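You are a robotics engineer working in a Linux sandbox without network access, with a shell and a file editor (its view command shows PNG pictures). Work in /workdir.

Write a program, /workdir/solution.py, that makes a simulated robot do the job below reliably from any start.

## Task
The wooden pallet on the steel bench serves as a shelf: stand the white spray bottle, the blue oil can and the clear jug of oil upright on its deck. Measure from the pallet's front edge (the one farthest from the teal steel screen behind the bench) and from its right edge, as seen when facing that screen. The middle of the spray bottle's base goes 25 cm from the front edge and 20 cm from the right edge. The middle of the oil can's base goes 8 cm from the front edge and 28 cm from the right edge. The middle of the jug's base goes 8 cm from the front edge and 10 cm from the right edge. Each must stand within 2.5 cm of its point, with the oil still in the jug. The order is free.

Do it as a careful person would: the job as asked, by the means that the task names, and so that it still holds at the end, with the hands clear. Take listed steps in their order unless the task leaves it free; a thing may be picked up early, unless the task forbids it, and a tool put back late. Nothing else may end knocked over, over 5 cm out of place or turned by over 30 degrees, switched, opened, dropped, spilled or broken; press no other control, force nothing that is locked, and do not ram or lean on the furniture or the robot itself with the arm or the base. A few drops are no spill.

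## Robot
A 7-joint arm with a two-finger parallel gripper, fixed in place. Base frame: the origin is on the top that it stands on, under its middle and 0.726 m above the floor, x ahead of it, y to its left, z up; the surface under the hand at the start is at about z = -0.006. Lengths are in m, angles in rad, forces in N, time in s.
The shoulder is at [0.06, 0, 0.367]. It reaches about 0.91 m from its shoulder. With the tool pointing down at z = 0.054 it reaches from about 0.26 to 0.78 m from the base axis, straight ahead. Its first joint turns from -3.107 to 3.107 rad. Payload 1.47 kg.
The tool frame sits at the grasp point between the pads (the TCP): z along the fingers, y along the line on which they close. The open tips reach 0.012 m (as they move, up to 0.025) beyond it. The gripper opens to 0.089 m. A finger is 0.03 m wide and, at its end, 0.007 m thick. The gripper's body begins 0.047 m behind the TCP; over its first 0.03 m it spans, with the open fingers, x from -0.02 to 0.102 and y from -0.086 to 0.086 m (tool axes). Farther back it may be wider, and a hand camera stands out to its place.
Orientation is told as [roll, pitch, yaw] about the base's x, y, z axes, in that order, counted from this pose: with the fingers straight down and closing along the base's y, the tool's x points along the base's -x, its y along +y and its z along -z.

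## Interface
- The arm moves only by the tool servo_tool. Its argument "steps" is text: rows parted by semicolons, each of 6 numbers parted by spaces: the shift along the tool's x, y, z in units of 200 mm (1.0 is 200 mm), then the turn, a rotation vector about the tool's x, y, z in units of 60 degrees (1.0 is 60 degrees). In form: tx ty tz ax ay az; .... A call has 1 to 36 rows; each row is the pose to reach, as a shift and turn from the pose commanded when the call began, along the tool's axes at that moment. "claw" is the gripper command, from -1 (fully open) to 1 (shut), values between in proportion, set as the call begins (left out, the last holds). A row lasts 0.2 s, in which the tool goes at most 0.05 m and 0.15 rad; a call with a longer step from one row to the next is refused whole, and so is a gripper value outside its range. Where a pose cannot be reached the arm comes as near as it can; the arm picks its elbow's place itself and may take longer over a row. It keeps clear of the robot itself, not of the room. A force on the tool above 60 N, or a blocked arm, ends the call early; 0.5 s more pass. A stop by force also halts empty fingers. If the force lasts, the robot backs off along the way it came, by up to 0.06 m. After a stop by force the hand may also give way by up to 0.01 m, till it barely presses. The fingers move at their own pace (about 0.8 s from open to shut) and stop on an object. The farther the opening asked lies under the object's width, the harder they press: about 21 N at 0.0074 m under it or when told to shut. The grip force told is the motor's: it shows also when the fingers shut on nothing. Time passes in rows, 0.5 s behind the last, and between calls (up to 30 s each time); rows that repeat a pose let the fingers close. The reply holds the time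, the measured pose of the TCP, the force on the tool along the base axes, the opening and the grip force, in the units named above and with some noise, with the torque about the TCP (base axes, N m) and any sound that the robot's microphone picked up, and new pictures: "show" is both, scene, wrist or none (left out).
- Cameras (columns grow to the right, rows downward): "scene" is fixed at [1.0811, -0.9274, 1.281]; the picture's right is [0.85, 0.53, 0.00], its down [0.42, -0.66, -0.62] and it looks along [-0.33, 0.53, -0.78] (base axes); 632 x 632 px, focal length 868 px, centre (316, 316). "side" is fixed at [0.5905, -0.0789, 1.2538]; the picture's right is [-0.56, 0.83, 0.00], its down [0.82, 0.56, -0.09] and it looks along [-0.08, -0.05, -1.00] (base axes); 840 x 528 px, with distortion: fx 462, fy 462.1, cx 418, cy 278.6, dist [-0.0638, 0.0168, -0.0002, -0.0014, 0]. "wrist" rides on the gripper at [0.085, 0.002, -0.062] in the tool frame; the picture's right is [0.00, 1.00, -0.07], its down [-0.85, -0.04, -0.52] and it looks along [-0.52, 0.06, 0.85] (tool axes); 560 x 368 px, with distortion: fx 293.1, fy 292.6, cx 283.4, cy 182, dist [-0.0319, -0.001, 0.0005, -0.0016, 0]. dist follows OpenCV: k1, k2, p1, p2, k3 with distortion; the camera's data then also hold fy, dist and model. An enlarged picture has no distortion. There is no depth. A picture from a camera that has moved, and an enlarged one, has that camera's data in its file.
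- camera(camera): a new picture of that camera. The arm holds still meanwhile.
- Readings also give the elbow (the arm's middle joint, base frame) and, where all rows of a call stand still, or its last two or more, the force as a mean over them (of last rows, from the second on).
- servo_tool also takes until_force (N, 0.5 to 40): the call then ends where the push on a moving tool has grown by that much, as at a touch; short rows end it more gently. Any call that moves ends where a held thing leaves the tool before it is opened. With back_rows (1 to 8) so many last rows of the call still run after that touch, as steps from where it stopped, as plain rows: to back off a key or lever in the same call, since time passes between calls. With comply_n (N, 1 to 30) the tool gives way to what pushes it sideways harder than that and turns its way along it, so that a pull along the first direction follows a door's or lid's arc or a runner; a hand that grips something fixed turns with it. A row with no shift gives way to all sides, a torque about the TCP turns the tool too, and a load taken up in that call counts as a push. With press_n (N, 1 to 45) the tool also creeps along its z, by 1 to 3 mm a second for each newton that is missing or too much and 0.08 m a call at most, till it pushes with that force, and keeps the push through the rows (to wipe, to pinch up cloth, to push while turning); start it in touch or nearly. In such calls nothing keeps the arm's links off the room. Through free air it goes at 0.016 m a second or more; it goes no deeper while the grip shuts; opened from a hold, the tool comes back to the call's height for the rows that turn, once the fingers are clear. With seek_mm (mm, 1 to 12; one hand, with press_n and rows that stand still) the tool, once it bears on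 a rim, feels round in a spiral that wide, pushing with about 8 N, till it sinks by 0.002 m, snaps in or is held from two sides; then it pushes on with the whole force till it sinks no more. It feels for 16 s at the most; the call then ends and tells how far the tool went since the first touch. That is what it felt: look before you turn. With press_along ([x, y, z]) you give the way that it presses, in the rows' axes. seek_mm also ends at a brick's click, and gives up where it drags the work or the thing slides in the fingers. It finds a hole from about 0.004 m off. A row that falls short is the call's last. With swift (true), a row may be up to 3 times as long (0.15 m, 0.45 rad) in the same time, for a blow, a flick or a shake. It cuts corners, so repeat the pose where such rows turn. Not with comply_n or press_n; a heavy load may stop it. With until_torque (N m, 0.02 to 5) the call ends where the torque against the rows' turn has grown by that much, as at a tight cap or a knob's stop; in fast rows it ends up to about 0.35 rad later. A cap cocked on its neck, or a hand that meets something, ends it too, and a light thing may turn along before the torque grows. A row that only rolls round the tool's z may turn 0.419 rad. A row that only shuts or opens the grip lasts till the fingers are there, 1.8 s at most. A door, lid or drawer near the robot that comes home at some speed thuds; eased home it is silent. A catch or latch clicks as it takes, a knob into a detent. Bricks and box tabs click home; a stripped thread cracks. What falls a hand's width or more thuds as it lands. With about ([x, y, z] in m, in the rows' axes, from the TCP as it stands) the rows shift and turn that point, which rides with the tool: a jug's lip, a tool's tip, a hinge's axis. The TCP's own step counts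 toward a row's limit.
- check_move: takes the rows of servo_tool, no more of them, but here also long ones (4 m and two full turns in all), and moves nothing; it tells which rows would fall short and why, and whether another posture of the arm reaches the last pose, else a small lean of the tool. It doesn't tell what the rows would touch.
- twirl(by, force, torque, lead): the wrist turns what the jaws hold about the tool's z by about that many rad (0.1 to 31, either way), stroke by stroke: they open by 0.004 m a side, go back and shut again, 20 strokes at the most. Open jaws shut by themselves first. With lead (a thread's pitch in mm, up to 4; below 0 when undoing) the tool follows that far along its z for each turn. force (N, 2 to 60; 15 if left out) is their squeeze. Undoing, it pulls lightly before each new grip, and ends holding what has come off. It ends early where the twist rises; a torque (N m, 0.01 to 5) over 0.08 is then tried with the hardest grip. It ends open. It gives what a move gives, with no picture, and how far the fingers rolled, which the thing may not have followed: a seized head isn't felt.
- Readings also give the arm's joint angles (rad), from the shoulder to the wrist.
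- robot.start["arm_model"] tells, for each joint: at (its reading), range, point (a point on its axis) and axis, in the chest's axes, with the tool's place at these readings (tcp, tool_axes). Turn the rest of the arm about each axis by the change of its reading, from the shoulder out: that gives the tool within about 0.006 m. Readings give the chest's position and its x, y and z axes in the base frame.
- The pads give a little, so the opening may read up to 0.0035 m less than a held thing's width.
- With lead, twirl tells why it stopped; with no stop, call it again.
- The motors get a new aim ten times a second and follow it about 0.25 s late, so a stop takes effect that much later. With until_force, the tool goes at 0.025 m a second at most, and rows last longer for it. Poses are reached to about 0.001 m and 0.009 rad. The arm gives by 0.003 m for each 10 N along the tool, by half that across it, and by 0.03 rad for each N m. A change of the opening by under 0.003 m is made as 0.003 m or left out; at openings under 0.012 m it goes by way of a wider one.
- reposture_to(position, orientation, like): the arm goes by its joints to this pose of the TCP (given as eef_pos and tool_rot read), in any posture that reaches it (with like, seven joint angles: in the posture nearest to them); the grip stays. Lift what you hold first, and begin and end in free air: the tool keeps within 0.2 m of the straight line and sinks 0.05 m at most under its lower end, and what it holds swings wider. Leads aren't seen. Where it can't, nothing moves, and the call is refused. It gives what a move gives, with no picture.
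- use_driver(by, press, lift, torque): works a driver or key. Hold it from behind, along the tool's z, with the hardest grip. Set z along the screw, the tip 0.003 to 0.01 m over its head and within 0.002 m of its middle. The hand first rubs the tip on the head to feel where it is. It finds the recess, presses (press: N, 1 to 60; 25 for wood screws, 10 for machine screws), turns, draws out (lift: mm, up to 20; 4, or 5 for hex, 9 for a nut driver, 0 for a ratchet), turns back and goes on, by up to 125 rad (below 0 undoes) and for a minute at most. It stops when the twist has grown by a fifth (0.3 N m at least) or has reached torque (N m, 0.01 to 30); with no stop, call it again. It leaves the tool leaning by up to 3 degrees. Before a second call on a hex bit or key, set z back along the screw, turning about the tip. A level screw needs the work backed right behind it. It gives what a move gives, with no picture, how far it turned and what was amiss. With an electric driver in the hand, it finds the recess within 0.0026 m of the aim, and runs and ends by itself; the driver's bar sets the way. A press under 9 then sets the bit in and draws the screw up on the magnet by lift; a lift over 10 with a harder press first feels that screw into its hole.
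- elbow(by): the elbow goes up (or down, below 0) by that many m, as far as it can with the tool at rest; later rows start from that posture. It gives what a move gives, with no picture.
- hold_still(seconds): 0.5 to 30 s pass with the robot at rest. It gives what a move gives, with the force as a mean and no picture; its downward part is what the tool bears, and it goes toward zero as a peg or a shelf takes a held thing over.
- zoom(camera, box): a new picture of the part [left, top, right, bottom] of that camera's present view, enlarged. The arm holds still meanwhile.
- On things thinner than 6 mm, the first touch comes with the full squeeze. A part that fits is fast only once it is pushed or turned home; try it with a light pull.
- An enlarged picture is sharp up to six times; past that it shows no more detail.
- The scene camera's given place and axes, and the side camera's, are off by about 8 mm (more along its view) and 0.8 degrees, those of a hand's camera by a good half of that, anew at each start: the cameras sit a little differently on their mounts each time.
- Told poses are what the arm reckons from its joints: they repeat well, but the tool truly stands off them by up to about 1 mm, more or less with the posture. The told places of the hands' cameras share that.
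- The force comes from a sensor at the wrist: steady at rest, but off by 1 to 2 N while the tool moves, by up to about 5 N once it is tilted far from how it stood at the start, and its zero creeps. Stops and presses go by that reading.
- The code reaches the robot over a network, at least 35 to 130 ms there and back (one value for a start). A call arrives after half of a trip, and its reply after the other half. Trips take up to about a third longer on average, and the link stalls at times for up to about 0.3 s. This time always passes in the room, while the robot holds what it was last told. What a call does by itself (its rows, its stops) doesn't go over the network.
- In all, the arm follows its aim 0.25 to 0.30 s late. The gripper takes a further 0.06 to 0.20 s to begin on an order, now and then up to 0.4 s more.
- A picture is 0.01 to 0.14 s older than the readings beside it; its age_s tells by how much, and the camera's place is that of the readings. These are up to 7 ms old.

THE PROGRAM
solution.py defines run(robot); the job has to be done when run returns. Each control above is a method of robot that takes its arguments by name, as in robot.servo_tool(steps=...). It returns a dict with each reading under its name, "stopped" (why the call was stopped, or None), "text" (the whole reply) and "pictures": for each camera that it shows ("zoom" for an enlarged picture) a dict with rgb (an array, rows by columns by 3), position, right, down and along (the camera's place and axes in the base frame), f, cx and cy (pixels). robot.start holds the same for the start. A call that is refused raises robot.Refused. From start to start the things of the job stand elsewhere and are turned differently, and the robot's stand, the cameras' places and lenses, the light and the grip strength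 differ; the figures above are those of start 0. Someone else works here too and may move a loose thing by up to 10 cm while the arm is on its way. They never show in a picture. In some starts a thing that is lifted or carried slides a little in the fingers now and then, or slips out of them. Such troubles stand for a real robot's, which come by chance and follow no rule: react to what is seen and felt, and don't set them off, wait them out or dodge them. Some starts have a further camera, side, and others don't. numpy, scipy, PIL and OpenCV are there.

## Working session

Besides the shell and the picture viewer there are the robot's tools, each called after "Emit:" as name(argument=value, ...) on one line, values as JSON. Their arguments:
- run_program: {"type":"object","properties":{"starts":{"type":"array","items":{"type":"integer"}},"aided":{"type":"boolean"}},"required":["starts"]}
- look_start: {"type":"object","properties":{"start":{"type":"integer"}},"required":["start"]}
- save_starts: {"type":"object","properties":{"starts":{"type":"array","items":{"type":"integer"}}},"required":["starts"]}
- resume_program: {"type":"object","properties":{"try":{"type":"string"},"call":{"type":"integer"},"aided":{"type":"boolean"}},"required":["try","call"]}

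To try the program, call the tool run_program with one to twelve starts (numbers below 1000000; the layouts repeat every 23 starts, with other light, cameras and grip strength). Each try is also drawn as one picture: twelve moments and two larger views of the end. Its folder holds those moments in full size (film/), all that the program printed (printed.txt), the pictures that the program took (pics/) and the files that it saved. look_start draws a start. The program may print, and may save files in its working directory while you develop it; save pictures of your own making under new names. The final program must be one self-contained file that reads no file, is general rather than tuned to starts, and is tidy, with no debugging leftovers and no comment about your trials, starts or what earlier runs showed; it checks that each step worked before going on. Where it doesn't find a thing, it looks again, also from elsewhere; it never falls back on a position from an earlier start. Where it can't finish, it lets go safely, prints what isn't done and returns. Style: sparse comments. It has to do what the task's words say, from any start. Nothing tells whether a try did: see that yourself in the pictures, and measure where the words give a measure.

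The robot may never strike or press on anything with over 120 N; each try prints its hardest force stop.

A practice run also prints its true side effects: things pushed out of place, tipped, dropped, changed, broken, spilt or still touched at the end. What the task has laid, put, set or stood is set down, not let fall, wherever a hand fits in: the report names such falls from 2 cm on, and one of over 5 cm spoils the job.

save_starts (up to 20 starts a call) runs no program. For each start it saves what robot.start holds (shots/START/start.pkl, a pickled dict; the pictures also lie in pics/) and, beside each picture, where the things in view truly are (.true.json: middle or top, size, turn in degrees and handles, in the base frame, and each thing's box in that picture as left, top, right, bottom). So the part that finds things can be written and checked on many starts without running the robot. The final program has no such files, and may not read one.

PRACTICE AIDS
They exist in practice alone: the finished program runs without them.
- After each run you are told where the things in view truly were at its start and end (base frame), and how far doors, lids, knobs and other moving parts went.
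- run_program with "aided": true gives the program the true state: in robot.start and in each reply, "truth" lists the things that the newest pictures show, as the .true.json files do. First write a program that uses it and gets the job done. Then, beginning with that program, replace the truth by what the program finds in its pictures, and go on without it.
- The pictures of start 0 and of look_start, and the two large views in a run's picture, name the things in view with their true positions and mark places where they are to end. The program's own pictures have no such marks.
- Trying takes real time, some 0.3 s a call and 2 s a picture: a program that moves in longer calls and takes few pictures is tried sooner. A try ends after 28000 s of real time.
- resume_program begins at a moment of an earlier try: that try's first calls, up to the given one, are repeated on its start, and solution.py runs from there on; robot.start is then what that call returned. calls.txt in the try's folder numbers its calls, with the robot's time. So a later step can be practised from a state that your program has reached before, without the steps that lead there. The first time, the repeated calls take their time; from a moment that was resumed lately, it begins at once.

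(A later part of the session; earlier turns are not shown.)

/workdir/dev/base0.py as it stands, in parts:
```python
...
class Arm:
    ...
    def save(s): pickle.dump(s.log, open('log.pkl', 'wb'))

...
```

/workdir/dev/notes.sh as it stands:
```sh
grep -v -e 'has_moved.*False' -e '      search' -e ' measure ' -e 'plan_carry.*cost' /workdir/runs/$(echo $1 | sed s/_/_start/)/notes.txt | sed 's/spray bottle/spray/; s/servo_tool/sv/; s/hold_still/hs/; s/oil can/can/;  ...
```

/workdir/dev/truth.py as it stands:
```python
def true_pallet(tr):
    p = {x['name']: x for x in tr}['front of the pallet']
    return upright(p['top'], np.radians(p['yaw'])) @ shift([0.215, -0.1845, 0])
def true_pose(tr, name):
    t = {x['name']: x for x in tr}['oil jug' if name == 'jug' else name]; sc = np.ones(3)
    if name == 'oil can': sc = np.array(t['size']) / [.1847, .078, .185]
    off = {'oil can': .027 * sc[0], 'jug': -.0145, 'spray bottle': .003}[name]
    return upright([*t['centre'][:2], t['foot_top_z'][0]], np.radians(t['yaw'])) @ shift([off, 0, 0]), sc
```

Emit:
run_program(starts=[1000,1001,1002,1003,1004,1005,1006,1007])

```text
start 1000: the program ran to its end; ended at 271 s after 126 calls; force stops 0; side effects: none; picture: runs/015_start1000/film.png
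truly, at the start (base frame, m): spray bottle middle [0.364, -0.245, 0.132], turned 180.0 degrees; front of the pallet top [0.7, -0.438, 0.127], turned 180.0 degrees; oil can middle [0.519, -0.018, 0.088], turned -94.0 degrees; oil jug middle [0.265, 0.044, 0.069], turned 174.0 degrees; spray bottle trigger middle [0.401, -0.245, 0.222], turned to -0.0 degrees (shut 0.0, open 20.0); steel sleeve middle [0.294, -0.406, 0.087], turned 159.0 degrees; flapped carton left flap middle [0.145, -0.479, 0.125], turned to 130.0 degrees (shut 0.0, open 130.0); rusty steel sleeve middle [0.254, -0.436, 0.089], turned 172.0 degrees; steel sleeve middle [0.333, -0.364, 0.072], turned -36.0 degrees; steel sleeve middle [0.26, -0.404, 0.063], turned -36.0 degrees; steel sleeve middle [0.347, -0.339, 0.066], turned 17.0 degrees; steel sleeve middle [0.233, -0.355, 0.051], turned 22.0 degrees; steel sleeve middle [0.301, -0.4, 0.065], turned -65.0 degrees; steel sleeve middle [0.23, -0.412, 0.063], turned 17.0 degrees; flapped carton near flap middle [0.056, -0.322, 0.09], turned to 186.0 degrees (shut 0.0, open 186.0); steel sleeve middle [0.339, -0.435, 0.077], turned -139.0 degrees
truly, at the end (base frame, m): spray bottle middle [0.685, -0.506, 0.262], turned 105.0 degrees; front of the pallet top [0.7, -0.438, 0.127], turned 180.0 degrees; oil can middle [0.74, -0.322, 0.218], turned -23.0 degrees; oil jug middle [0.574, -0.318, 0.199], turned 120.0 degrees; spray bottle trigger middle [0.695, -0.541, 0.352], turned to -0.0 degrees (shut 0.0, open 20.0); lined carton right flap middle [0.887, -0.473, 0.234], turned to 256.0 degrees (shut 0.0, open 256.0); paper wrapper middle [0.947, -0.341, 0.162], its own corners [[0.901, -0.358, 0.164], [0.994, -0.344, 0.163], [0.995, -0.325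, 0.156], [0.899, -0.333, 0.156]], 29% lying open; lined carton near flap middle [1.019, -0.235, 0.272], turned to 186.0 degrees (shut 0.0, open 186.0); paper wrapper middle [0.951, -0.371, 0.163], its own corners [[0.998, -0.355, 0.167], [0.904, -0.368, 0.167], [0.904, -0.388, 0.155], [0.999, -0.379, 0.154]], 28% lying open; paper wrapper middle [0.949, -0.359, 0.142], its own corners [[0.903, -0.376, 0.146], [0.998, -0.364, 0.146], [0.996, -0.341, 0.134], [0.901, -0.352, 0.137]], 29% lying open; paper wrapper middle [0.952, -0.387, 0.142], its own corners [[0.999, -0.37, 0.146], [0.904, -0.381, 0.146], [0.906, -0.405, 0.135], [1.001, -0.394, 0.137]], 28% lying open; paper wrapper middle [0.957, -0.432, 0.162], its own corners [[0.91, -0.45, 0.164], [1.003, -0.435, 0.164], [1.004, -0.416, 0.157], [0.908, -0.424, 0.157]], 28% lying open; paper wrapper middle [0.956, -0.419, 0.142], its own corners [[0.909, -0.435, 0.148], [1.004, -0.423, 0.147], [1.002, -0.402, 0.135], [0.907, -0.413, 0.135]], 29% lying open; loose paper wrapper middle [0.79, -0.197, 0.006], its own corners [[0.834, -0.175, 0.001], [0.74, -0.195, 0.0], [0.747, -0.229, -0.003], [0.842, -0.209, -0.001]], 38% lying open; paper wrapper middle [0.961, -0.462, 0.162], its own corners [[1.007, -0.446, 0.166], [0.913, -0.459, 0.165], [0.913, -0.478, 0.152], [1.008, -0.471, 0.154]], 29% lying open; paper wrapper middle [0.959, -0.447, 0.142], its own corners [[1.005, -0.429, 0.145], [0.911, -0.441, 0.145], [0.912, -0.466, 0.136], [1.008, -0.455, 0.137]], 29% lying open
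truly, parts that move: spray bottle trigger turns from 0 (shut) to 20 (open) degrees: -0 at the start, -0 to -0 on the way, -0 at the end; flapped carton left flap turns from 0 (shut) to 130 (open) degrees: 130 at the start, 130 to 130 on the way, 130 at the end; flapped carton near flap turns from 0 (shut) to 186 (open) degrees: 186 at the start, 186 to 186 on the way, 186 at the end; lined carton near flap turns from 0 (shut) to 186 (open) degrees: 186 at the start, 186 to 186 on the way, 186 at the end; lined carton right flap turns from 0 (shut) to 256 (open) degrees: 256 at the start, 256 to 256 on the way, 256 at the end; small carton near flap turns from 0 (shut) to 172 (open) degrees: 172 at the start, 172 to 172 on the way, 172 at the end
The spray bottle stands 1 mm from its point.
The oil can stands 1 mm from its point.
The jug stands 4 mm from its point.

start 1001: the program ran to its end; ended at 276 s after 137 calls; force stops 0; side effects: none; picture: runs/015_start1001/film.png
truly, at the start (base frame, m): spray bottle middle [0.527, 0.389, 0.134], turned -138.0 degrees; front of the pallet top [0.813, 0.173, 0.129], turned -138.0 degrees; oil can middle [0.513, 0.549, 0.095], turned -45.0 degrees; oil jug middle [0.409, 0.232, 0.072], turned -132.0 degrees; flapped carton left flap middle [0.428, -0.23, 0.128], turned to 130.0 degrees (shut 0.0, open 130.0); rusty steel sleeve middle [0.482, -0.083, 0.092], turned 180.0 degrees; crumpled plastic bag middle [0.342, -0.304, 0.122]; steel sleeve middle [0.518, -0.049, 0.09], turned 166.0 degrees; steel sleeve middle [0.456, -0.063, 0.066], turned 24.0 degrees; flapped carton near flap middle [0.257, -0.173, 0.093], turned to 186.0 degrees (shut 0.0, open 186.0); steel sleeve middle [0.498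, -0.204, 0.062], turned -63.0 degrees; steel sleeve middle [0.484, -0.051, 0.066], turned -29.0 degrees; steel sleeve middle [0.52, -0.15, 0.059], turned -70.0 degrees; steel sleeve middle [0.485, -0.14, 0.052], turned -62.0 degrees; steel sleeve middle [0.567, -0.071, 0.08], turned -131.0 degrees; steel sleeve middle [0.553, -0.182, 0.065], turned -82.0 degrees
truly, at the end (base frame, m): spray bottle middle [0.849, 0.118, 0.264], turned -137.0 degrees; front of the pallet top [0.813, 0.173, 0.129], turned -138.0 degrees; oil can middle [0.786, 0.311, 0.225], turned -72.0 degrees; oil jug middle [0.646, 0.167, 0.202], turned -149.0 degrees; spray bottle trigger middle [0.875, 0.143, 0.355], turned to -0.0 degrees (shut 0.0, open 20.0); lined carton right flap middle [0.975, 0.273, 0.237], turned to 256.0 degrees (shut 0.0, open 256.0); paper wrapper middle [0.932, 0.41, 0.165], its own corners [[0.908, 0.367, 0.166], [0.968, 0.439, 0.166], [0.956, 0.455, 0.159], [0.89, 0.384, 0.159]], 29% lying open; lined carton near flap middle [0.914, 0.537, 0.274], turned to 186.0 degrees (shut 0.0, open 186.0); paper wrapper middle [0.92, 0.421, 0.145], its own corners [[0.943, 0.465, 0.149], [0.881, 0.393, 0.148], [0.898, 0.376, 0.138], [0.961, 0.448, 0.139]], 30% lying open; paper wrapper middle [0.954, 0.391, 0.166], its own corners [[0.979, 0.434, 0.17], [0.917, 0.362, 0.17], [0.93, 0.347, 0.157], [0.995, 0.417, 0.157]], 28% lying open; paper wrapper middle [0.945, 0.398, 0.145], its own corners [[0.922, 0.355, 0.149], [0.984, 0.427, 0.149], [0.967, 0.443, 0.137], [0.904, 0.371, 0.139]], 29% lying open; paper wrapper middle [0.966, 0.38, 0.145], its own corners [[0.989, 0.424, 0.149], [0.927, 0.352, 0.149], [0.944, 0.335, 0.138], [1.007, 0.407, 0.139]], 28% lying open;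 paper wrapper middle [1.0, 0.349, 0.165], its own corners [[0.977, 0.305, 0.167], [1.036, 0.378, 0.167], [1.024, 0.393, 0.16], [0.958, 0.322, 0.16]], 28% lying open; paper wrapper middle [0.99, 0.358, 0.145], its own corners [[0.966, 0.315, 0.151], [1.028, 0.387, 0.15], [1.013, 0.402, 0.137], [0.949, 0.33, 0.138]], 29% lying open; paper wrapper middle [1.022, 0.329, 0.165], its own corners [[1.046, 0.373, 0.169], [0.985, 0.3, 0.168], [0.998, 0.285, 0.155], [1.064, 0.355, 0.157]], 29% lying open; loose paper wrapper middle [0.718, 0.412, 0.009], its own corners [[0.736, 0.458, 0.004], [0.68, 0.38, 0.003], [0.708, 0.36, 0.0], [0.764, 0.438, 0.002]], 38% lying open
truly, parts that move: flapped carton left flap turns from 0 (shut) to 130 (open) degrees: 130 at the start, 130 to 130 on the way, 130 at the end; flapped carton near flap turns from 0 (shut) to 186 (open) degrees: 186 at the start, 186 to 186 on the way, 186 at the end; spray bottle trigger turns from 0 (shut) to 20 (open) degrees: -0 at the start, -0 to -0 on the way, -0 at the end; lined carton near flap turns from 0 (shut) to 186 (open) degrees: 186 at the start, 186 to 186 on the way, 186 at the end; lined carton right flap turns from 0 (shut) to 256 (open) degrees: 256 at the start, 256 to 256 on the way, 256 at the end; small carton near flap turns from 0 (shut) to 172 (open) degrees: 172 at the start, 172 to 172 on the way, 172 at the end
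oil can: the spray bottle isn't where it was
The spray bottle stands 2 mm from its point.
The oil can stands 10 mm from its point.
The jug stands 2 mm from its point.

start 1002: the program ran to its end; ended at 301 s after 141 calls; force stops 0; side effects: none; picture: runs/015_start1002/film.png
truly, at the start (base frame, m): spray bottle middle [0.406, -0.47, 0.125], turned 135.0 degrees; front of the pallet top [0.066, -0.647, 0.12], turned 134.0 degrees; oil can middle [0.573, -0.579, 0.081], turned -142.0 degrees; oil jug middle [0.266, -0.333, 0.063], turned 138.0 degrees; spray bottle trigger middle [0.432, -0.496, 0.216], turned to -0.0 degrees (shut 0.0, open 20.0)
truly, at the end (base frame, m): spray bottle middle [0.01, -0.684, 0.255], turned 108.0 degrees; front of the pallet top [0.066, -0.647, 0.12], turned 134.0 degrees; oil can middle [0.211, -0.611, 0.211], turned -156.0 degrees; oil jug middle [0.06, -0.478, 0.193], turned 107.0 degrees; spray bottle trigger middle [0.021, -0.719, 0.346], turned to -0.0 degrees (shut 0.0, open 20.0); lined carton near flap middle [0.433, -0.739, 0.265], turned to 186.0 degrees (shut 0.0, open 186.0); lined carton right flap middle [0.17, -0.807, 0.228], turned to 256.0 degrees (shut 0.0, open 256.0); paper wrapper middle [0.306, -0.76, 0.156], its own corners [[0.262, -0.738, 0.157], [0.336, -0.796, 0.157], [0.351, -0.783, 0.15], [0.279, -0.719, 0.15]], 29% lying open; paper wrapper middle [0.317, -0.748, 0.136], its own corners [[0.361, -0.77, 0.14], [0.288, -0.71, 0.139], [0.271, -0.727, 0.129], [0.345, -0.789, 0.13]], 30% lying open; paper wrapper middle [0.287, -0.783, 0.157], its own corners [[0.331, -0.806, 0.161], [0.257, -0.746, 0.161], [0.243, -0.76, 0.148], [0.315, -0.823, 0.148]], 28%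 lying open; paper wrapper middle [0.295, -0.774, 0.136], its own corners [[0.25, -0.752, 0.14], [0.324, -0.812, 0.14], [0.34, -0.795, 0.128], [0.266, -0.734, 0.13]], 29% lying open; paper wrapper middle [0.277, -0.795, 0.136], its own corners [[0.321, -0.817, 0.14], [0.247, -0.756, 0.14], [0.231, -0.774, 0.129], [0.305, -0.835, 0.13]], 28% lying open; paper wrapper middle [0.247, -0.829, 0.156], its own corners [[0.202, -0.808, 0.158], [0.277, -0.865, 0.158], [0.291, -0.852, 0.151], [0.219, -0.789, 0.151]], 28% lying open; paper wrapper middle [0.255, -0.819, 0.136], its own corners [[0.212, -0.797, 0.142], [0.286, -0.857, 0.141], [0.3, -0.842, 0.128], [0.227, -0.78, 0.129]], 29% lying open; loose paper wrapper middle [0.302, -0.546, 0.0], its own corners [[0.349, -0.564, -0.005], [0.269, -0.509, -0.006], [0.25, -0.538, -0.009], [0.329, -0.592, -0.007]], 38% lying open; paper wrapper middle [0.228, -0.853, 0.156], its own corners [[0.272, -0.875, 0.16], [0.198, -0.816, 0.159], [0.183, -0.83, 0.146], [0.254, -0.893, 0.148]], 29% lying open
truly, parts that move: spray bottle trigger turns from 0 (shut) to 20 (open) degrees: -0 at the start, -0 to -0 on the way, -0 at the end; lined carton near flap turns from 0 (shut) to 186 (open) degrees: 186 at the start, 186 to 186 on the way, 186 at the end; lined carton right flap turns from 0 (shut) to 256 (open) degrees: 256 at the start, 256 to 256 on the way, 256 at the end; waste carton right flap turns from 0 (shut) to 174 (open) degrees: 174 at the start, 174 to 174 on the way, 174 at the end
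The spray bottle stands 1 mm from its point.
The oil can stands 0 mm from its point.
The jug stands 3 mm from its point.

start 1003: the program ran to its end; ended at 273 s after 124 calls; force stops 0; side effects: spray tipped; spray was dropped, not set down; spray bottle was let fall 18 cm into its place; picture: runs/015_start1003/film.png
truly, at the start (base frame, m): spray bottle middle [0.496, 0.336, 0.126], turned -140.0 degrees; front of the pallet top [0.789, 0.178, 0.121], turned -135.0 degrees; oil can middle [0.536, 0.583, 0.087], turned -49.0 degrees; oil jug middle [0.301, 0.392, 0.063], turned -137.0 degrees; spray bottle trigger middle [0.524, 0.359, 0.216], turned to -0.0 degrees (shut 0.0, open 20.0)
truly, at the end (base frame, m): spray bottle middle [0.926, 0.135, 0.155], turned 103.0 degrees; front of the pallet top [0.789, 0.178, 0.121], turned -135.0 degrees; oil can middle [0.757, 0.315, 0.217], turned -83.0 degrees; oil jug middle [0.619, 0.172, 0.193], turned 165.0 degrees; lined carton right flap middle [0.947, 0.285, 0.228], turned to 257.2 degrees (shut 0.0, open 256.0); paper wrapper middle [0.897, 0.42, 0.156], its own corners [[0.876, 0.375, 0.158], [0.932, 0.451, 0.157], [0.919, 0.465, 0.15], [0.856, 0.392, 0.15]], 29% lying open; lined carton near flap middle [0.873, 0.546, 0.266], turned to 186.0 degrees (shut 0.0, open 186.0); paper wrapper middle [0.885, 0.431, 0.136], its own corners [[0.906, 0.475, 0.14], [0.847, 0.401, 0.14], [0.865, 0.384, 0.129], [0.925, 0.459, 0.13]], 30% lying open; paper wrapper middle [0.92, 0.402, 0.157], its own corners [[0.943, 0.446, 0.161], [0.884, 0.371, 0.161], [0.899, 0.357, 0.149], [0.96, 0.43, 0.148]], 28% lying open; paper wrapper middle [0.911, 0.409, 0.136], its own corners [[0.89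, 0.364, 0.14], [0.949, 0.439, 0.14], [0.931, 0.455, 0.128], [0.871, 0.38, 0.131]], 29% lying open; paper wrapper middle [0.932, 0.391, 0.136], its own corners [[0.954, 0.436, 0.14], [0.895, 0.361, 0.14], [0.912, 0.345, 0.129], [0.972, 0.42, 0.131]], 28% lying open; paper wrapper middle [0.968, 0.362, 0.157], its own corners [[0.947, 0.317, 0.159], [1.003, 0.393, 0.158], [0.99, 0.407, 0.151], [0.927, 0.333, 0.151]], 28% lying open; paper wrapper middle [0.958, 0.37, 0.136], its own corners [[0.936, 0.326, 0.142], [0.994, 0.401, 0.141], [0.979, 0.415, 0.129], [0.918, 0.341, 0.129]], 29% lying open; loose paper wrapper middle [0.683, 0.412, 0.0], its own corners [[0.7, 0.459, -0.005], [0.647, 0.379, -0.005], [0.676, 0.36, -0.009], [0.729, 0.44, -0.007]], 38% lying open; paper wrapper middle [0.991, 0.343, 0.156], its own corners [[1.013, 0.388, 0.16], [0.955, 0.313, 0.159], [0.969, 0.298, 0.146], [1.031, 0.371, 0.148]], 29% lying open; paper wrapper middle [0.979, 0.353, 0.136], its own corners [[1.0, 0.398, 0.139], [0.941, 0.323, 0.139], [0.96, 0.306, 0.13], [1.02, 0.382, 0.131]], 29% lying open
truly, parts that move: spray bottle trigger turns from 0 (shut) to 20 (open) degrees: -0 at the start, -0 to -0 on the way, -0 at the end; flapped carton left flap turns from 0 (shut) to 130 (open) degrees: 130 at the start, 130 to 130 on the way, 130 at the end; flapped carton right flap turns from 0 (shut) to 178 (open) degrees: 178 at the start, 178 to 178 on the way, 178 at the end; lined carton right flap turns from 0 (shut) to 256 (open) degrees: 256 at the start, 256 to 257.2 on the way, 257.2 at the end; lined carton near flap turns from 0 (shut) to 186 (open) degrees: 186 at the start, 186 to 186 on the way, 186 at the end; small carton near flap turns from 0 (shut) to 172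 (open) degrees: 172 at the start, 172 to 172 on the way, 172 at the end
Not done: the spray bottle isn't on its point.
The oil can stands 11 mm from its point.
The jug stands 2 mm from its point.

start 1004: the program ran to its end; ended at 240 s after 118 calls; force stops 0; side effects: none; picture: runs/015_start1004/film.png
truly, at the start (base frame, m): spray bottle middle [0.437, 0.369, 0.131], turned -126.0 degrees; front of the pallet top [0.801, 0.238, 0.127], turned -131.0 degrees; oil can middle [0.599, 0.58, 0.09], turned -46.0 degrees; oil jug middle [0.341, 0.071, 0.069], turned -137.0 degrees; flapped carton left flap middle [0.466, -0.207, 0.125], turned to 130.0 degrees (shut 0.0, open 130.0); rusty steel sleeve middle [0.502, -0.112, 0.089], turned -151.0 degrees; steel sleeve middle [0.517, -0.064, 0.087], turned -165.0 degrees; flapped carton near flap middle [0.289, -0.17, 0.09], turned to 186.0 degrees (shut 0.0, open 186.0); steel sleeve middle [0.489, -0.082, 0.063], turned 0.0 degrees; steel sleeve middle [0.469, -0.107, 0.063], turned 54.0 degrees; steel sleeve middle [0.438, -0.059, 0.051], turned 58.0 degrees; steel sleeve middle [0.524, -0.006, 0.072], turned 0.0 degrees; steel sleeve middle [0.52, -0.054, 0.065], turned -28.0 degrees; steel sleeve middle [0.52, 0.021, 0.066], turned 53.0 degrees; steel sleeve middle [0.484, -0.034, 0.047], turned -127.0 degrees; steel sleeve middle [0.57, -0.06, 0.077], turned -102.0 degrees
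truly, at the end (base frame, m): spray bottle middle [0.837, 0.193, 0.261], turned -138.0 degrees; front of the pallet top [0.801, 0.238, 0.127], turned -131.0 degrees; oil can middle [0.756, 0.375, 0.22], turned -70.0 degrees; oil jug middle [0.634, 0.21, 0.199], turned -134.0 degrees; spray bottle trigger middle [0.865, 0.217, 0.352], turned to -0.0 degrees (shut 0.0, open 20.0); lined carton right flap middle [0.95, 0.356, 0.234], turned to 256.0 degrees (shut 0.0, open 256.0); paper wrapper middle [0.891, 0.488, 0.162], its own corners [[0.873, 0.442, 0.163], [0.924, 0.521, 0.163], [0.91, 0.535, 0.156], [0.853, 0.457, 0.156]], 29% lying open; lined carton near flap middle [0.859, 0.612, 0.272], turned to 186.0 degrees (shut 0.0, open 186.0); paper wrapper middle [0.878, 0.498, 0.142], its own corners [[0.896, 0.543, 0.146], [0.843, 0.465, 0.146], [0.862, 0.45, 0.135], [0.916, 0.529, 0.136]], 30% lying open; paper wrapper middle [0.916, 0.471, 0.163], its own corners [[0.935, 0.516, 0.167], [0.882, 0.438, 0.167], [0.897, 0.425, 0.154], [0.954, 0.502, 0.154]], 28% lying open; paper wrapper middle [0.906, 0.478, 0.142], its own corners [[0.888, 0.431, 0.146], [0.942, 0.51, 0.146], [0.923, 0.525, 0.134], [0.869, 0.446, 0.136]], 29% lying open; paper wrapper middle [0.929, 0.462, 0.142], its own corners [[0.947, 0.508, 0.146], [0.893, 0.429, 0.146], [0.912, 0.414, 0.135], [0.966, 0.493, 0.137]], 28% lying open; paper wrapper middle [0.966, 0.435, 0.162], its own corners [[0.948, 0.389, 0.164], [0.999, 0.468, 0.164], [0.984, 0.481, 0.157], [0.928, 0.404, 0.157]], 28% lying open; paper wrapper middle [0.955, 0.443, 0.142], its own corners [[0.936, 0.397, 0.148], [0.99, 0.476, 0.147], [0.973, 0.489, 0.134], [0.918, 0.41, 0.135]], 29% lying open; loose paper wrapper middle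 [0.679, 0.464, 0.006], its own corners [[0.692, 0.512, 0.001], [0.645, 0.428, 0.0], [0.675, 0.411, -0.003], [0.722, 0.495, -0.001]], 38% lying open; paper wrapper middle [0.991, 0.418, 0.162], its own corners [[1.009, 0.464, 0.166], [0.957, 0.385, 0.165], [0.972, 0.372, 0.152], [1.029, 0.448, 0.154]], 29% lying open
truly, parts that move: flapped carton left flap turns from 0 (shut) to 130 (open) degrees: 130 at the start, 130 to 130 on the way, 130 at the end; flapped carton near flap turns from 0 (shut) to 186 (open) degrees: 186 at the start, 186 to 186 on the way, 186 at the end; spray bottle trigger turns from 0 (shut) to 20 (open) degrees: -0 at the start, -0 to -0 on the way, -0 at the end; lined carton right flap turns from 0 (shut) to 256 (open) degrees: 256 at the start, 256 to 256 on the way, 256 at the end; lined carton near flap turns from 0 (shut) to 186 (open) degrees: 186 at the start, 186 to 186 on the way, 186 at the end; small carton near flap turns from 0 (shut) to 172 (open) degrees: 172 at the start, 172 to 172 on the way, 172 at the end
The spray bottle stands 8 mm from its point.
The oil can stands 7 mm from its point.
The jug stands 2 mm from its point.

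start 1005: the program ran to its end; ended at 241 s after 112 calls; force stops 0; side effects: none; picture: runs/015_start1005/film.png
truly, at the start (base frame, m): spray bottle middle [0.427, 0.145, 0.134], turned -138.0 degrees; front of the pallet top [0.79, 0.166, 0.129], turned -135.0 degrees; oil can middle [0.553, 0.591, 0.092], turned -46.0 degrees; oil jug middle [0.299, 0.193, 0.072], turned -136.0 degrees; spray bottle trigger middle [0.455, 0.169, 0.225], turned to -0.0 degrees (shut 0.0, open 20.0); steel sleeve middle [0.552, -0.033, 0.069], turned 37.0 degrees; steel sleeve middle [0.548, -0.06, 0.075], turned -16.0 degrees; steel sleeve middle [0.45, -0.086, 0.053], turned 42.0 degrees
truly, at the end (base frame, m): spray bottle middle [0.828, 0.108, 0.264], turned 163.0 degrees; front of the pallet top [0.79, 0.166, 0.129], turned -135.0 degrees; oil can middle [0.757, 0.303, 0.222], turned -82.0 degrees; oil jug middle [0.622, 0.156, 0.202], turned -160.0 degrees; spray bottle trigger middle [0.863, 0.098, 0.355], turned to -0.0 degrees (shut 0.0, open 20.0); lined carton right flap middle [0.947, 0.274, 0.237], turned to 256.0 degrees (shut 0.0, open 256.0); paper wrapper middle [0.896, 0.409, 0.165], its own corners [[0.875, 0.364, 0.166], [0.931, 0.44, 0.166], [0.918, 0.454, 0.159], [0.856, 0.381, 0.159]], 29% lying open; lined carton near flap middle [0.871, 0.535, 0.274], turned to 186.0 degrees (shut 0.0, open 186.0); paper wrapper middle [0.884, 0.42, 0.145], its own corners [[0.905, 0.464, 0.149], [0.846, 0.389, 0.148], [0.864, 0.373, 0.138], [0.924, 0.449, 0.139]], 30% lying open; paper wrapper middle [0.92, 0.391, 0.166], its own corners [[0.942, 0.435, 0.17], [0.884, 0.359, 0.17], [0.898, 0.346, 0.157], [0.959, 0.419, 0.157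]], 28% lying open; paper wrapper middle [0.91, 0.398, 0.145], its own corners [[0.889, 0.353, 0.149], [0.948, 0.428, 0.149], [0.93, 0.444, 0.137], [0.871, 0.368, 0.139]], 29% lying open; paper wrapper middle [0.932, 0.381, 0.145], its own corners [[0.953, 0.426, 0.149], [0.894, 0.35, 0.149], [0.912, 0.334, 0.138], [0.971, 0.41, 0.139]], 28% lying open; paper wrapper middle [0.967, 0.351, 0.165], its own corners [[0.946, 0.306, 0.167], [1.002, 0.382, 0.167], [0.989, 0.397, 0.16], [0.927, 0.323, 0.16]], 28% lying open; paper wrapper middle [0.957, 0.36, 0.145], its own corners [[0.935, 0.315, 0.151], [0.994, 0.391, 0.15], [0.978, 0.405, 0.137], [0.918, 0.33, 0.138]], 29% lying open; loose paper wrapper middle [0.682, 0.399, 0.009], its own corners [[0.699, 0.446, 0.004], [0.646, 0.365, 0.003], [0.675, 0.347, 0.0], [0.728, 0.427, 0.002]], 38% lying open; paper wrapper middle [0.991, 0.333, 0.165], its own corners [[1.012, 0.377, 0.169], [0.955, 0.302, 0.168], [0.969, 0.288, 0.155], [1.031, 0.361, 0.157]], 29% lying open
truly, parts that move: spray bottle trigger turns from 0 (shut) to 20 (open) degrees: -0 at the start, -0 to -0 on the way, -0 at the end; flapped carton left flap turns from 0 (shut) to 130 (open) degrees: 130 at the start, 130 to 130 on the way, 130 at the end; flapped carton right flap turns from 0 (shut) to 178 (open) degrees: 178 at the start, 178 to 178 on the way, 178 at the end; flapped carton near flap turns from 0 (shut) to 186 (open) degrees: 186 at the start, 186 to 186 on the way, 186 at the end; lined carton right flap turns from 0 (shut) to 256 (open) degrees: 256 at the start, 256 to 256 on the way, 256 at the end; lined carton near flap turns from 0 (shut) to 186 (open) degrees: 186 at the start, 186 to 186 on the way, 186 at the end; small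 carton near flap turns from 0 (shut) to 172 (open) degrees: 172 at the start, 172 to 172 on the way, 172 at the end; waste carton right flap turns from 0 (shut) to 174 (open) degrees: 174 at the start, 174 to 174 on the way, 174 at the end
The spray bottle stands 0 mm from its point.
The oil can stands 10 mm from its point.
The jug stands 3 mm from its point.

start 1006: the program ran to its end; ended at 316 s after 149 calls; force stops 0; side effects: none; picture: runs/015_start1006/film.png
truly, at the start (base frame, m): spray bottle middle [0.181, -0.162, 0.131], turned -97.0 degrees; front of the pallet top [0.408, -0.063, 0.126], turned -97.0 degrees; oil can middle [0.075, 0.356, 0.083], turned -2.0 degrees; oil jug middle [0.04, -0.405, 0.069], turned -97.0 degrees; lined carton right flap middle [0.464, 0.119, 0.233], turned to 256.0 degrees (shut 0.0, open 256.0); paper wrapper middle [0.462, 0.193, 0.162], its own corners [[0.451, 0.241, 0.165], [0.453, 0.146, 0.164], [0.473, 0.144, 0.152], [0.476, 0.239, 0.153]], 29% lying open; paper wrapper middle [0.432, 0.193, 0.162], its own corners [[0.444, 0.144, 0.164], [0.44, 0.238, 0.164], [0.421, 0.241, 0.157], [0.418, 0.145, 0.156]], 28% lying open; steel sleeve middle [0.525, 0.192, 0.162], turned -91.0 degrees; paper wrapper middle [0.526, 0.192, 0.161], its own corners [[0.537, 0.144, 0.162], [0.534, 0.238, 0.161], [0.515, 0.241, 0.155], [0.511, 0.145, 0.155]], 29% lying open; paper wrapper middle [0.37, 0.194, 0.162], its own corners [[0.36, 0.242, 0.167], [0.361, 0.147, 0.167], [0.381, 0.145, 0.154], [0.384, 0.241, 0.154]], 28% lying open; paper wrapper middle [0.481, 0.192, 0.142], its own corners [[0.491, 0.144, 0.147], [0.49, 0.239, 0.147], [0.468, 0.241, 0.133], [0.468, 0.145, 0.135]], 28%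 lying open; paper wrapper middle [0.446, 0.193, 0.141], its own corners [[0.434, 0.241, 0.144], [0.435, 0.146, 0.144], [0.461, 0.144, 0.135], [0.46, 0.241, 0.137]], 29% lying open; plastic liner bag middle [0.45, 0.302, 0.28]; paper wrapper middle [0.509, 0.192, 0.141], its own corners [[0.498, 0.24, 0.146], [0.499, 0.145, 0.145], [0.522, 0.144, 0.134], [0.522, 0.24, 0.135]], 29% lying open; paper wrapper middle [0.419, 0.193, 0.142], its own corners [[0.429, 0.145, 0.147], [0.428, 0.24, 0.147], [0.407, 0.241, 0.134], [0.407, 0.145, 0.134]], 29% lying open; paper wrapper middle [0.34, 0.194, 0.162], its own corners [[0.352, 0.145, 0.163], [0.348, 0.24, 0.163], [0.329, 0.243, 0.156], [0.326, 0.147, 0.156]], 29% lying open
truly, at the end (base frame, m): spray bottle middle [0.473, -0.082, 0.261], turned -159.0 degrees; front of the pallet top [0.408, -0.063, 0.126], turned -97.0 degrees; oil can middle [0.338, 0.017, 0.213], turned -172.0 degrees; oil jug middle [0.304, -0.174, 0.199], turned -25.0 degrees; lined carton right flap middle [0.464, 0.119, 0.233], turned to 256.0 degrees (shut 0.0, open 256.0); spray bottle trigger middle [0.508, -0.069, 0.351], turned to -0.0 degrees (shut 0.0, open 20.0); paper wrapper middle [0.37, 0.194, 0.162], its own corners [[0.36, 0.242, 0.167], [0.361, 0.147, 0.167], [0.381, 0.145, 0.154], [0.384, 0.241, 0.154]], 28% lying open; paper wrapper middle [0.34, 0.194, 0.162], its own corners [[0.352, 0.145, 0.163], [0.348, 0.24, 0.163], [0.329, 0.243, 0.156], [0.326, 0.147, 0.156]], 29% lying open; paper wrapper middle [0.432, 0.193, 0.162], its own corners [[0.444, 0.144, 0.164], [0.44, 0.238, 0.164], [0.421, 0.241, 0.157], [0.418, 0.145, 0.156]], 28% lying open; lined carton near flap middle [0.243, 0.277, 0.271], turned to 186.0 degrees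 (shut 0.0, open 186.0); plastic liner bag middle [0.45, 0.302, 0.28]; paper wrapper middle [0.462, 0.193, 0.162], its own corners [[0.451, 0.241, 0.165], [0.453, 0.146, 0.164], [0.473, 0.144, 0.152], [0.476, 0.239, 0.153]], 29% lying open; paper wrapper middle [0.386, 0.194, 0.141], its own corners [[0.374, 0.242, 0.146], [0.375, 0.146, 0.146], [0.399, 0.145, 0.134], [0.399, 0.241, 0.136]], 28% lying open; paper wrapper middle [0.358, 0.194, 0.141], its own corners [[0.37, 0.145, 0.146], [0.369, 0.241, 0.146], [0.345, 0.242, 0.134], [0.346, 0.146, 0.136]], 29% lying open; paper wrapper middle [0.419, 0.193, 0.142], its own corners [[0.429, 0.145, 0.147], [0.428, 0.24, 0.147], [0.407, 0.241, 0.134], [0.407, 0.145, 0.134]], 29% lying open; paper wrapper middle [0.324, 0.194, 0.141], its own corners [[0.313, 0.242, 0.146], [0.314, 0.147, 0.145], [0.338, 0.146, 0.135], [0.337, 0.242, 0.136]], 30% lying open
truly, parts that move: lined carton right flap turns from 0 (shut) to 256 (open) degrees: 256 at the start, 256 to 256 on the way, 256 at the end; lined carton near flap turns from 0 (shut) to 186 (open) degrees: 186 at the start, 186 to 186 on the way, 186 at the end; lined carton left flap turns from 0 (shut) to 178 (open) degrees: 178 at the start, 178 to 178 on the way, 178 at the end; lined carton far flap turns from 0 (shut) to 152 (open) degrees: 152 at the start, 152 to 152 on the way, 152 at the end; spray bottle trigger turns from 0 (shut) to 20 (open) degrees: -0 at the start, -0 to -0 on the way, -0 at the end; waste carton right flap turns from 0 (shut) to 174 (open) degrees: 174 at the start, 174 to 174 on the way, 174 at the end; flapped carton left flap turns from 0 (shut) to 130 (open) degrees: 130 at the start, 130 to 130 on the way, 130 at the end
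jug: the spray bottle isn't where it was
The spray bottle stands 2 mm from its point.
The oil can stands 2 mm from its point.
The jug stands 1 mm from its point.

start 1007: the program ran to its end; ended at 256 s after 119 calls; force stops 0; side effects: none; picture: runs/015_start1007/film.png
truly, at the start (base frame, m): spray bottle middle [0.379, 0.235, 0.131], turned -145.0 degrees; front of the pallet top [0.833, 0.126, 0.126], turned -141.0 degrees; oil can middle [0.514, 0.421, 0.09], turned -52.0 degrees; oil jug middle [0.356, 0.063, 0.069], turned -147.0 degrees; spray bottle trigger middle [0.409, 0.256, 0.221], turned to -0.0 degrees (shut 0.0, open 20.0); steel sleeve middle [0.501, -0.054, 0.066], turned 66.0 degrees; steel sleeve middle [0.511, -0.08, 0.071], turned 13.0 degrees
truly, at the end (base frame, m): spray bottle middle [0.866, 0.069, 0.261], turned -148.0 degrees; front of the pallet top [0.833, 0.126, 0.126], turned -141.0 degrees; oil can middle [0.845, 0.235, 0.22], turned 151.0 degrees; oil jug middle [0.666, 0.127, 0.199], turned -147.0 degrees; spray bottle trigger middle [0.897, 0.089, 0.351], turned to -0.0 degrees (shut 0.0, open 20.0); lined carton right flap middle [1.001, 0.216, 0.233], turned to 256.0 degrees (shut 0.0, open 256.0); paper wrapper middle [0.965, 0.356, 0.162], its own corners [[0.94, 0.314, 0.163], [1.003, 0.383, 0.163], [0.992, 0.399, 0.156], [0.922, 0.333, 0.156]], 29% lying open; lined carton near flap middle [0.955, 0.484, 0.271], turned to 186.0 degrees (shut 0.0, open 186.0); paper wrapper middle [0.954, 0.368, 0.141], its own corners [[0.98, 0.41, 0.146], [0.914, 0.342, 0.145], [0.93, 0.324, 0.135], [0.997, 0.393, 0.136]], 30% lying open; paper wrapper middle [0.987, 0.336, 0.162], its own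 corners [[1.013, 0.377, 0.167], [0.948, 0.309, 0.167], [0.96, 0.293, 0.154], [1.029, 0.359, 0.154]], 28% lying open; paper wrapper middle [0.978, 0.344, 0.141], its own corners [[0.952, 0.301, 0.146], [1.019, 0.37, 0.146], [1.003, 0.387, 0.134], [0.936, 0.319, 0.136]], 29% lying open; paper wrapper middle [0.998, 0.324, 0.141], its own corners [[1.023, 0.367, 0.146], [0.957, 0.298, 0.146], [0.973, 0.28, 0.134], [1.04, 0.349, 0.136]], 28% lying open; paper wrapper middle [1.03, 0.291, 0.162], its own corners [[1.004, 0.249, 0.164], [1.068, 0.318, 0.164], [1.056, 0.334, 0.157], [0.987, 0.267, 0.156]], 28% lying open; paper wrapper middle [1.02, 0.301, 0.142], its own corners [[0.994, 0.259, 0.147], [1.06, 0.328, 0.147], [1.046, 0.343, 0.134], [0.978, 0.275, 0.134]], 29% lying open; paper wrapper middle [1.051, 0.27, 0.162], its own corners [[1.077, 0.312, 0.165], [1.012, 0.244, 0.164], [1.024, 0.228, 0.152], [1.094, 0.293, 0.153]], 29% lying open; loose paper wrapper middle [0.752, 0.37, 0.005], its own corners [[0.773, 0.415, 0.001], [0.712, 0.34, 0.0], [0.739, 0.319, -0.004], [0.8, 0.393, -0.001]], 38% lying open
truly, parts that move: spray bottle trigger turns from 0 (shut) to 20 (open) degrees: -0 at the start, -0 to -0 on the way, -0 at the end; flapped carton left flap turns from 0 (shut) to 130 (open) degrees: 130 at the start, 130 to 130 on the way, 130 at the end; flapped carton right flap turns from 0 (shut) to 178 (open) degrees: 178 at the start, 178 to 178 on the way, 178 at the end; lined carton right flap turns from 0 (shut) to 256 (open) degrees: 256 at the start, 256 to 256 on the way, 256 at the end; lined carton near flap turns from 0 (shut) to 186 (open) degrees: 186 at the start, 186 to 186 on the way, 186 at the end; flapped carton near flap turns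 from 0 (shut) to 186 (open) degrees: 186 at the start, 186 to 186 on the way, 186 at the end
The spray bottle stands 3 mm from its point.
The oil can stands 1 mm from its point.
The jug stands 0 mm from its point.
```

```bash
cd /workdir; sh dev/notes.sh 015_1003 | grep -e spray | cut -c1-150; grep -B1 'has_moved.*True' runs/015_*/notes.txt | cut -c1-160; cat >> dev/truth.py <<'E'

def errs(p, s, c, j):
    """each (x, y, deg) as told; returns errors in mm from the visible-edge goals"""
    import numpy as np
    def R(d): d=np.radians(d); return np.array([[np.cos(d),-np.sin(d)],[np.sin(d),np.cos(d)]])
    corner=np.array(p[:2])+R(p[2])@[.215,-.1845]; out=[]
    for t,o,g in ((s,.003,(.25,.2)),(c,.027,(.08,.28)),(j,-.0145,(.08,.1))):
        b=np.array(t[:2])+R(t[2])@[o,0]; l=R(p[2]).T@(b-corner); out.append(np.round(1e3*(l-[-g[1],g[0]])))
    return out
E
python3 -c "
import numpy as np
exec(open('dev/truth.py').read().split('def errs')[1].join(['def errs','']))
for a in [((.7,-.438,180),(.685,-.506,105),(.74,-.322,-23),(.574,-.318,120)),((.813,.173,-138),(.849,.118,-137),(.786,.311,-72),(.646,.167,-149)),((.066,-.647,134),(.01,-.684,108),(.211,-.611,-156),(.06,-.478,107)),((.801,.238,-131),(.837,.193,-138),(.756,.375,-70),(.634,.21,-134)),((.79,.166,-135),(.828,.108,163),(.757,.303,-82),(.622,.156,-160)),((.408,-.063,-97),(.473,-.082,-159),(.338,.017,-172),(.304,-.174,-25)),((.833,.126,-141),(.866,.069,-148),(.845,.235,151),(.666,.127,-147))]: print(errs(*a))"
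```

```text
 26.6 search spray #8 -> at [ 0.496 0.335 -0.011] yaw -139 lean 0 s [1. 1.] q 0.92
 26.6 search spray #8 -> at [ 0.895 0.666 -0.013] yaw -89 lean 73 s [1. 1.] q 0.18
 57.7 search spray #10 -> at [ 0.495 0.334 -0.011] yaw -140 lean 0 s [1.01 1. ] q 1.04
 57.7 search spray #10 -> at [ 0.495 0.334 -0.009] yaw -141 lean 0 s [1. 1.] q 1.02
 80.2 plan spray #14 -> cost 1.56 [0.001 0.003 0.206] [-0.17 -0.963 -0.208]
 100.2 approach spray sv [0.5255, 0.28, 0.1947] w 0.0889 g 0.2 F [0.3, -0.4, 0.6] M [-0.15, -0.03, -0.23]
 105.4 approach spray sv [0.5256, 0.2798, 0.1945] w 0.0451 g 0.0 F [0.3, -0.2, 0.3] M [-0.11, -0.01, -0.22]
 108.5 approach spray sv [0.4955, 0.3319, 0.1944] w 0.0448 g 0.0 F [-0.2, -1.8, 0.0] M [-0.09, -0.01, -0.27]
 113.0 carry spray hs [0.4956, 0.3318, 0.1944] w 0.0448 g 0.1 F [-0.3, -1.4, 0.3] M [-0.11, -0.02, -0.25]
 114.6 carry spray sv [0.4959, 0.3318, 0.1945] w 0.0318 g 23.6 F [1.5, 0.6, 1.0] M [-0.11, 0.03, -0.23]
 118.7 carry spray sv [0.8216, 0.1178, 0.3532] w 0.0339 g 23.9 F [0.1, -0.5, -8.0] M [-0.11, -0.05, -0.03]
 119.8 carry spray hs [0.8212, 0.1178, 0.3537] w 0.0339 g 24.4 F [0.3, -0.4, -7.6] M [-0.13, -0.08, -0.04]
 124.3 let_go spray sv [0.8214, 0.1183, 0.3378] w 0.0437 g 0.0 F [-0.3, 0.0, -2.7] M [-0.15, -0.03, -0.07]
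 126.6 let_go spray sv [0.7914, 0.0656, 0.3312] w 0.0444 g 0.0 F [0.1, 0.4, -2.6] M [-0.18, 0.01, -0.02]
 137.8 search spray #19 -> at [0.885 0.148 0.119] yaw -179 lean 0 s [0.99 1.01] q 0.19
 137.8 search spray #19 -> at [0.794 0.105 0.145] yaw 103 lean 89 s [1.01 1. ] q 0.41
 149.3 search spray #21 -> at [0.826 0.128 0.119] yaw -98 lean 0 s [1.01 1. ] q 0.24
 149.3 search spray #21 -> at [0.794 0.106 0.153] yaw 103 lean 89 s [1.01 1. ] q 0.91
 159.6 search spray #23 -> at [0.844 0.119 0.119] yaw 114 lean 0 s [0.99 0.99] q 0.25
 159.6 search spray #23 -> at [0.79 0.104 0.151] yaw 103 lean 88 s [1.01 1. ] q 0.75
 159.6 plan spray #23 -> None
 203.3 plan spray #28 -> None
 250.1 plan spray #33 -> None
 263.7 search spray #35 -> at [0.845 0.118 0.119] yaw -75 lean 0 s [0.94 1.02] q 0.26
 263.7 search spray #35 -> at [0.79 0.104 0.151] yaw 103 lean 88 s [1.01 1. ] q 0.74
 273.1 plan spray #37 -> None
runs/015_start1001/notes.txt- 142.5      search spray bottle #22 -> at [0.892 0.072 0.13 ] yaw -144 lean 0 s [0.99 1.02] q 0.63
runs/015_start1001/notes.txt: 142.5     has_moved spray bottle #22 -> True
--
runs/015_start1006/notes.txt- 217.5      search spray bottle #25 -> at [ 0.443 -0.056  0.125] yaw 85 lean 0 s [1.01 0.98] q 0.79
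runs/015_start1006/notes.txt: 217.5     has_moved spray bottle #25 -> True
[array([ 1., -0.]), array([ 0., -1.]), array([ 4., -3.])]
[array([-2., -0.]), array([4., 9.]), array([-1., -0.])]
[array([-0., -1.]), array([-1.,  1.]), array([-2., -2.])]
[array([-2., -9.]), array([4., 4.]), array([ 1., -2.])]
[array([ 1., -0.]), array([8., 6.]), array([-2., -1.])]
[array([-3., -1.]), array([ 1., -1.]), array([3., 1.])]
[array([-2., -1.]), array([-3.,  2.]), array([-0.,  0.])]
```

View /workdir/runs/015_start1003/film.png

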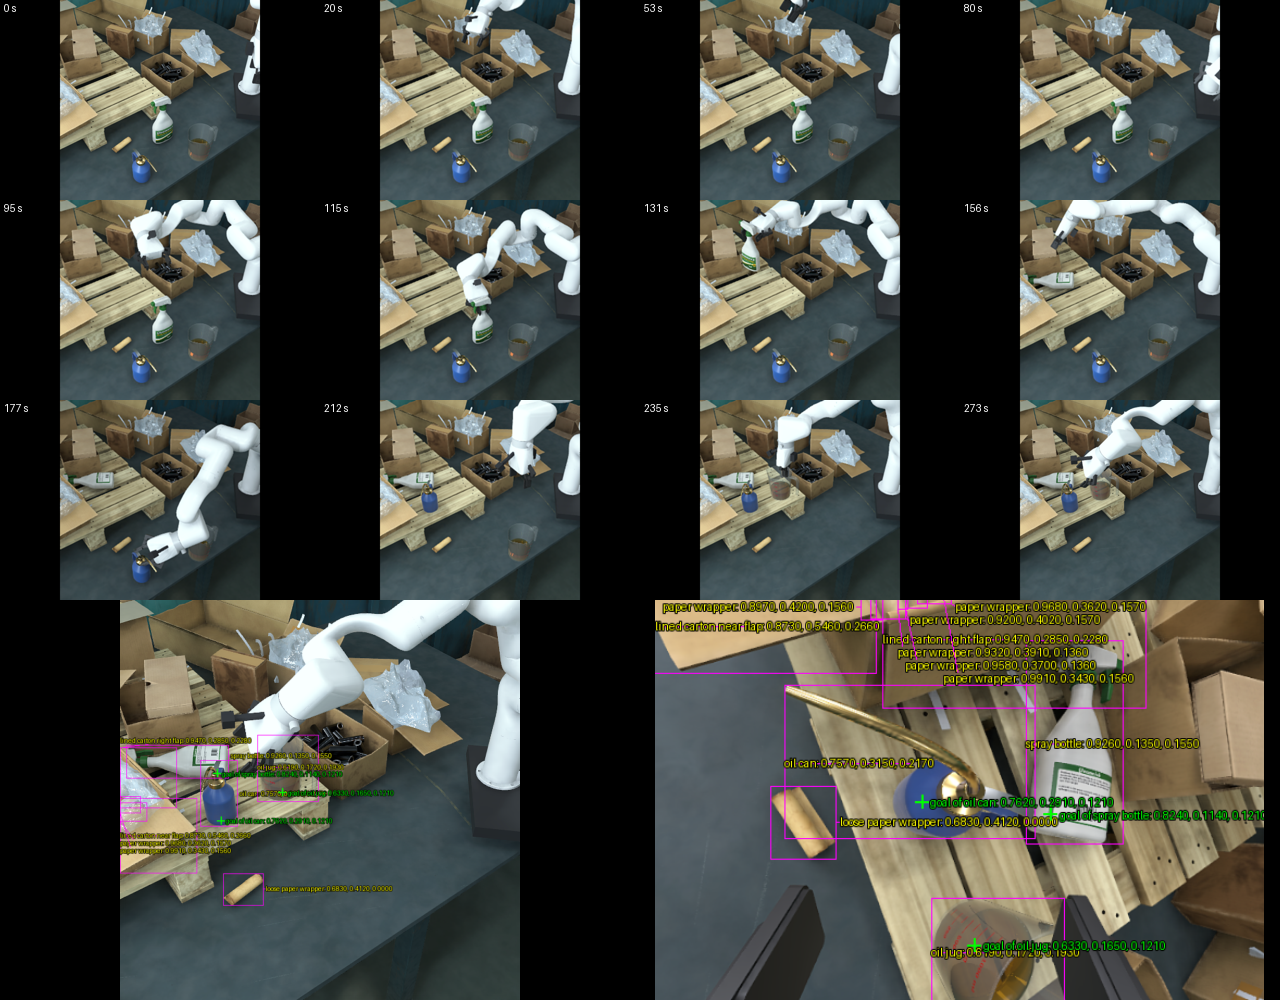

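```bash
cd /workdir && sh dev/notes.sh 015_1003 | awk '$1>112 && $1<136' | cut -c1-150; ls runs/015_start1003/film; sed -n 38,52p runs/015_start1003/calls.txt | cut -c1-120; python3 -c "
from PIL import Image
import glob
f=sorted(glob.glob('runs/015_start1003/film/*'))
a=Image.open(f[5]); b=Image.open(f[6]); print(a.size)
W=a.size[0]/200
o=Image.new('RGB',(1200,600))
o.paste(a.crop([int(W*x) for x in (60,60,150,150)]).resize((600,600),Image.LANCZOS),(0,0)); o.paste(b.crop([int(W*x) for x in (15,0,105,90)]).resize((600,600),Image.LANCZOS),(600,0)); o.save('v/a.png')"
```

```text
 113.0 carry spray hs [0.4956, 0.3318, 0.1944] w 0.0448 g 0.1 F [-0.3, -1.4, 0.3] M [-0.11, -0.02, -0.25]
 114.6 carry spray sv [0.4959, 0.3318, 0.1945] w 0.0318 g 23.6 F [1.5, 0.6, 1.0] M [-0.11, 0.03, -0.23]
 118.7 carry spray sv [0.8216, 0.1178, 0.3532] w 0.0339 g 23.9 F [0.1, -0.5, -8.0] M [-0.11, -0.05, -0.03]
 119.8 carry spray hs [0.8212, 0.1178, 0.3537] w 0.0339 g 24.4 F [0.3, -0.4, -7.6] M [-0.13, -0.08, -0.04]
 121.7 STOPPED stopped in row 6: the force on the tool changed by as much as was asked; the commanded pos
 121.7 touch_down sv [0.8212, 0.1187, 0.3386] w 0.0339 g 23.8 F [0.1, -0.2, -3.3] M [-0.15, -0.09, -0.04]
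 122.8 touch_down hs [0.8216, 0.1179, 0.3387] w 0.0339 g 23.7 F [-0.2, 0.2, -3.6] M [-0.09, -0.04, -0.06]
 124.3 let_go spray sv [0.8214, 0.1183, 0.3378] w 0.0437 g 0.0 F [-0.3, 0.0, -2.7] M [-0.15, -0.03, -0.07]
 126.6 let_go spray sv [0.7914, 0.0656, 0.3312] w 0.0444 g 0.0 F [0.1, 0.4, -2.6] M [-0.18, 0.01, -0.02]
00_0s.png
01_20s.png
02_53s.png
03_80s.png
04_95s.png
05_115s.png
06_131s.png
07_156s.png
08_177s.png
09_212s.png
10_235s.png
11_273s.png
38 95.3 s camera
39 100.2 s servo_tool
40 100.3 s camera
41 105.4 s servo_tool
42 108.5 s servo_tool
43 108.6 s camera
44 113.0 s hold_still
45 114.6 s servo_tool
46 118.7 s servo_tool
47 119.8 s hold_still
48 121.7 s servo_tool
49 122.8 s hold_still
50 124.3 s servo_tool
51 126.6 s servo_tool
52 127.8 s servo_tool
(640, 400)
```

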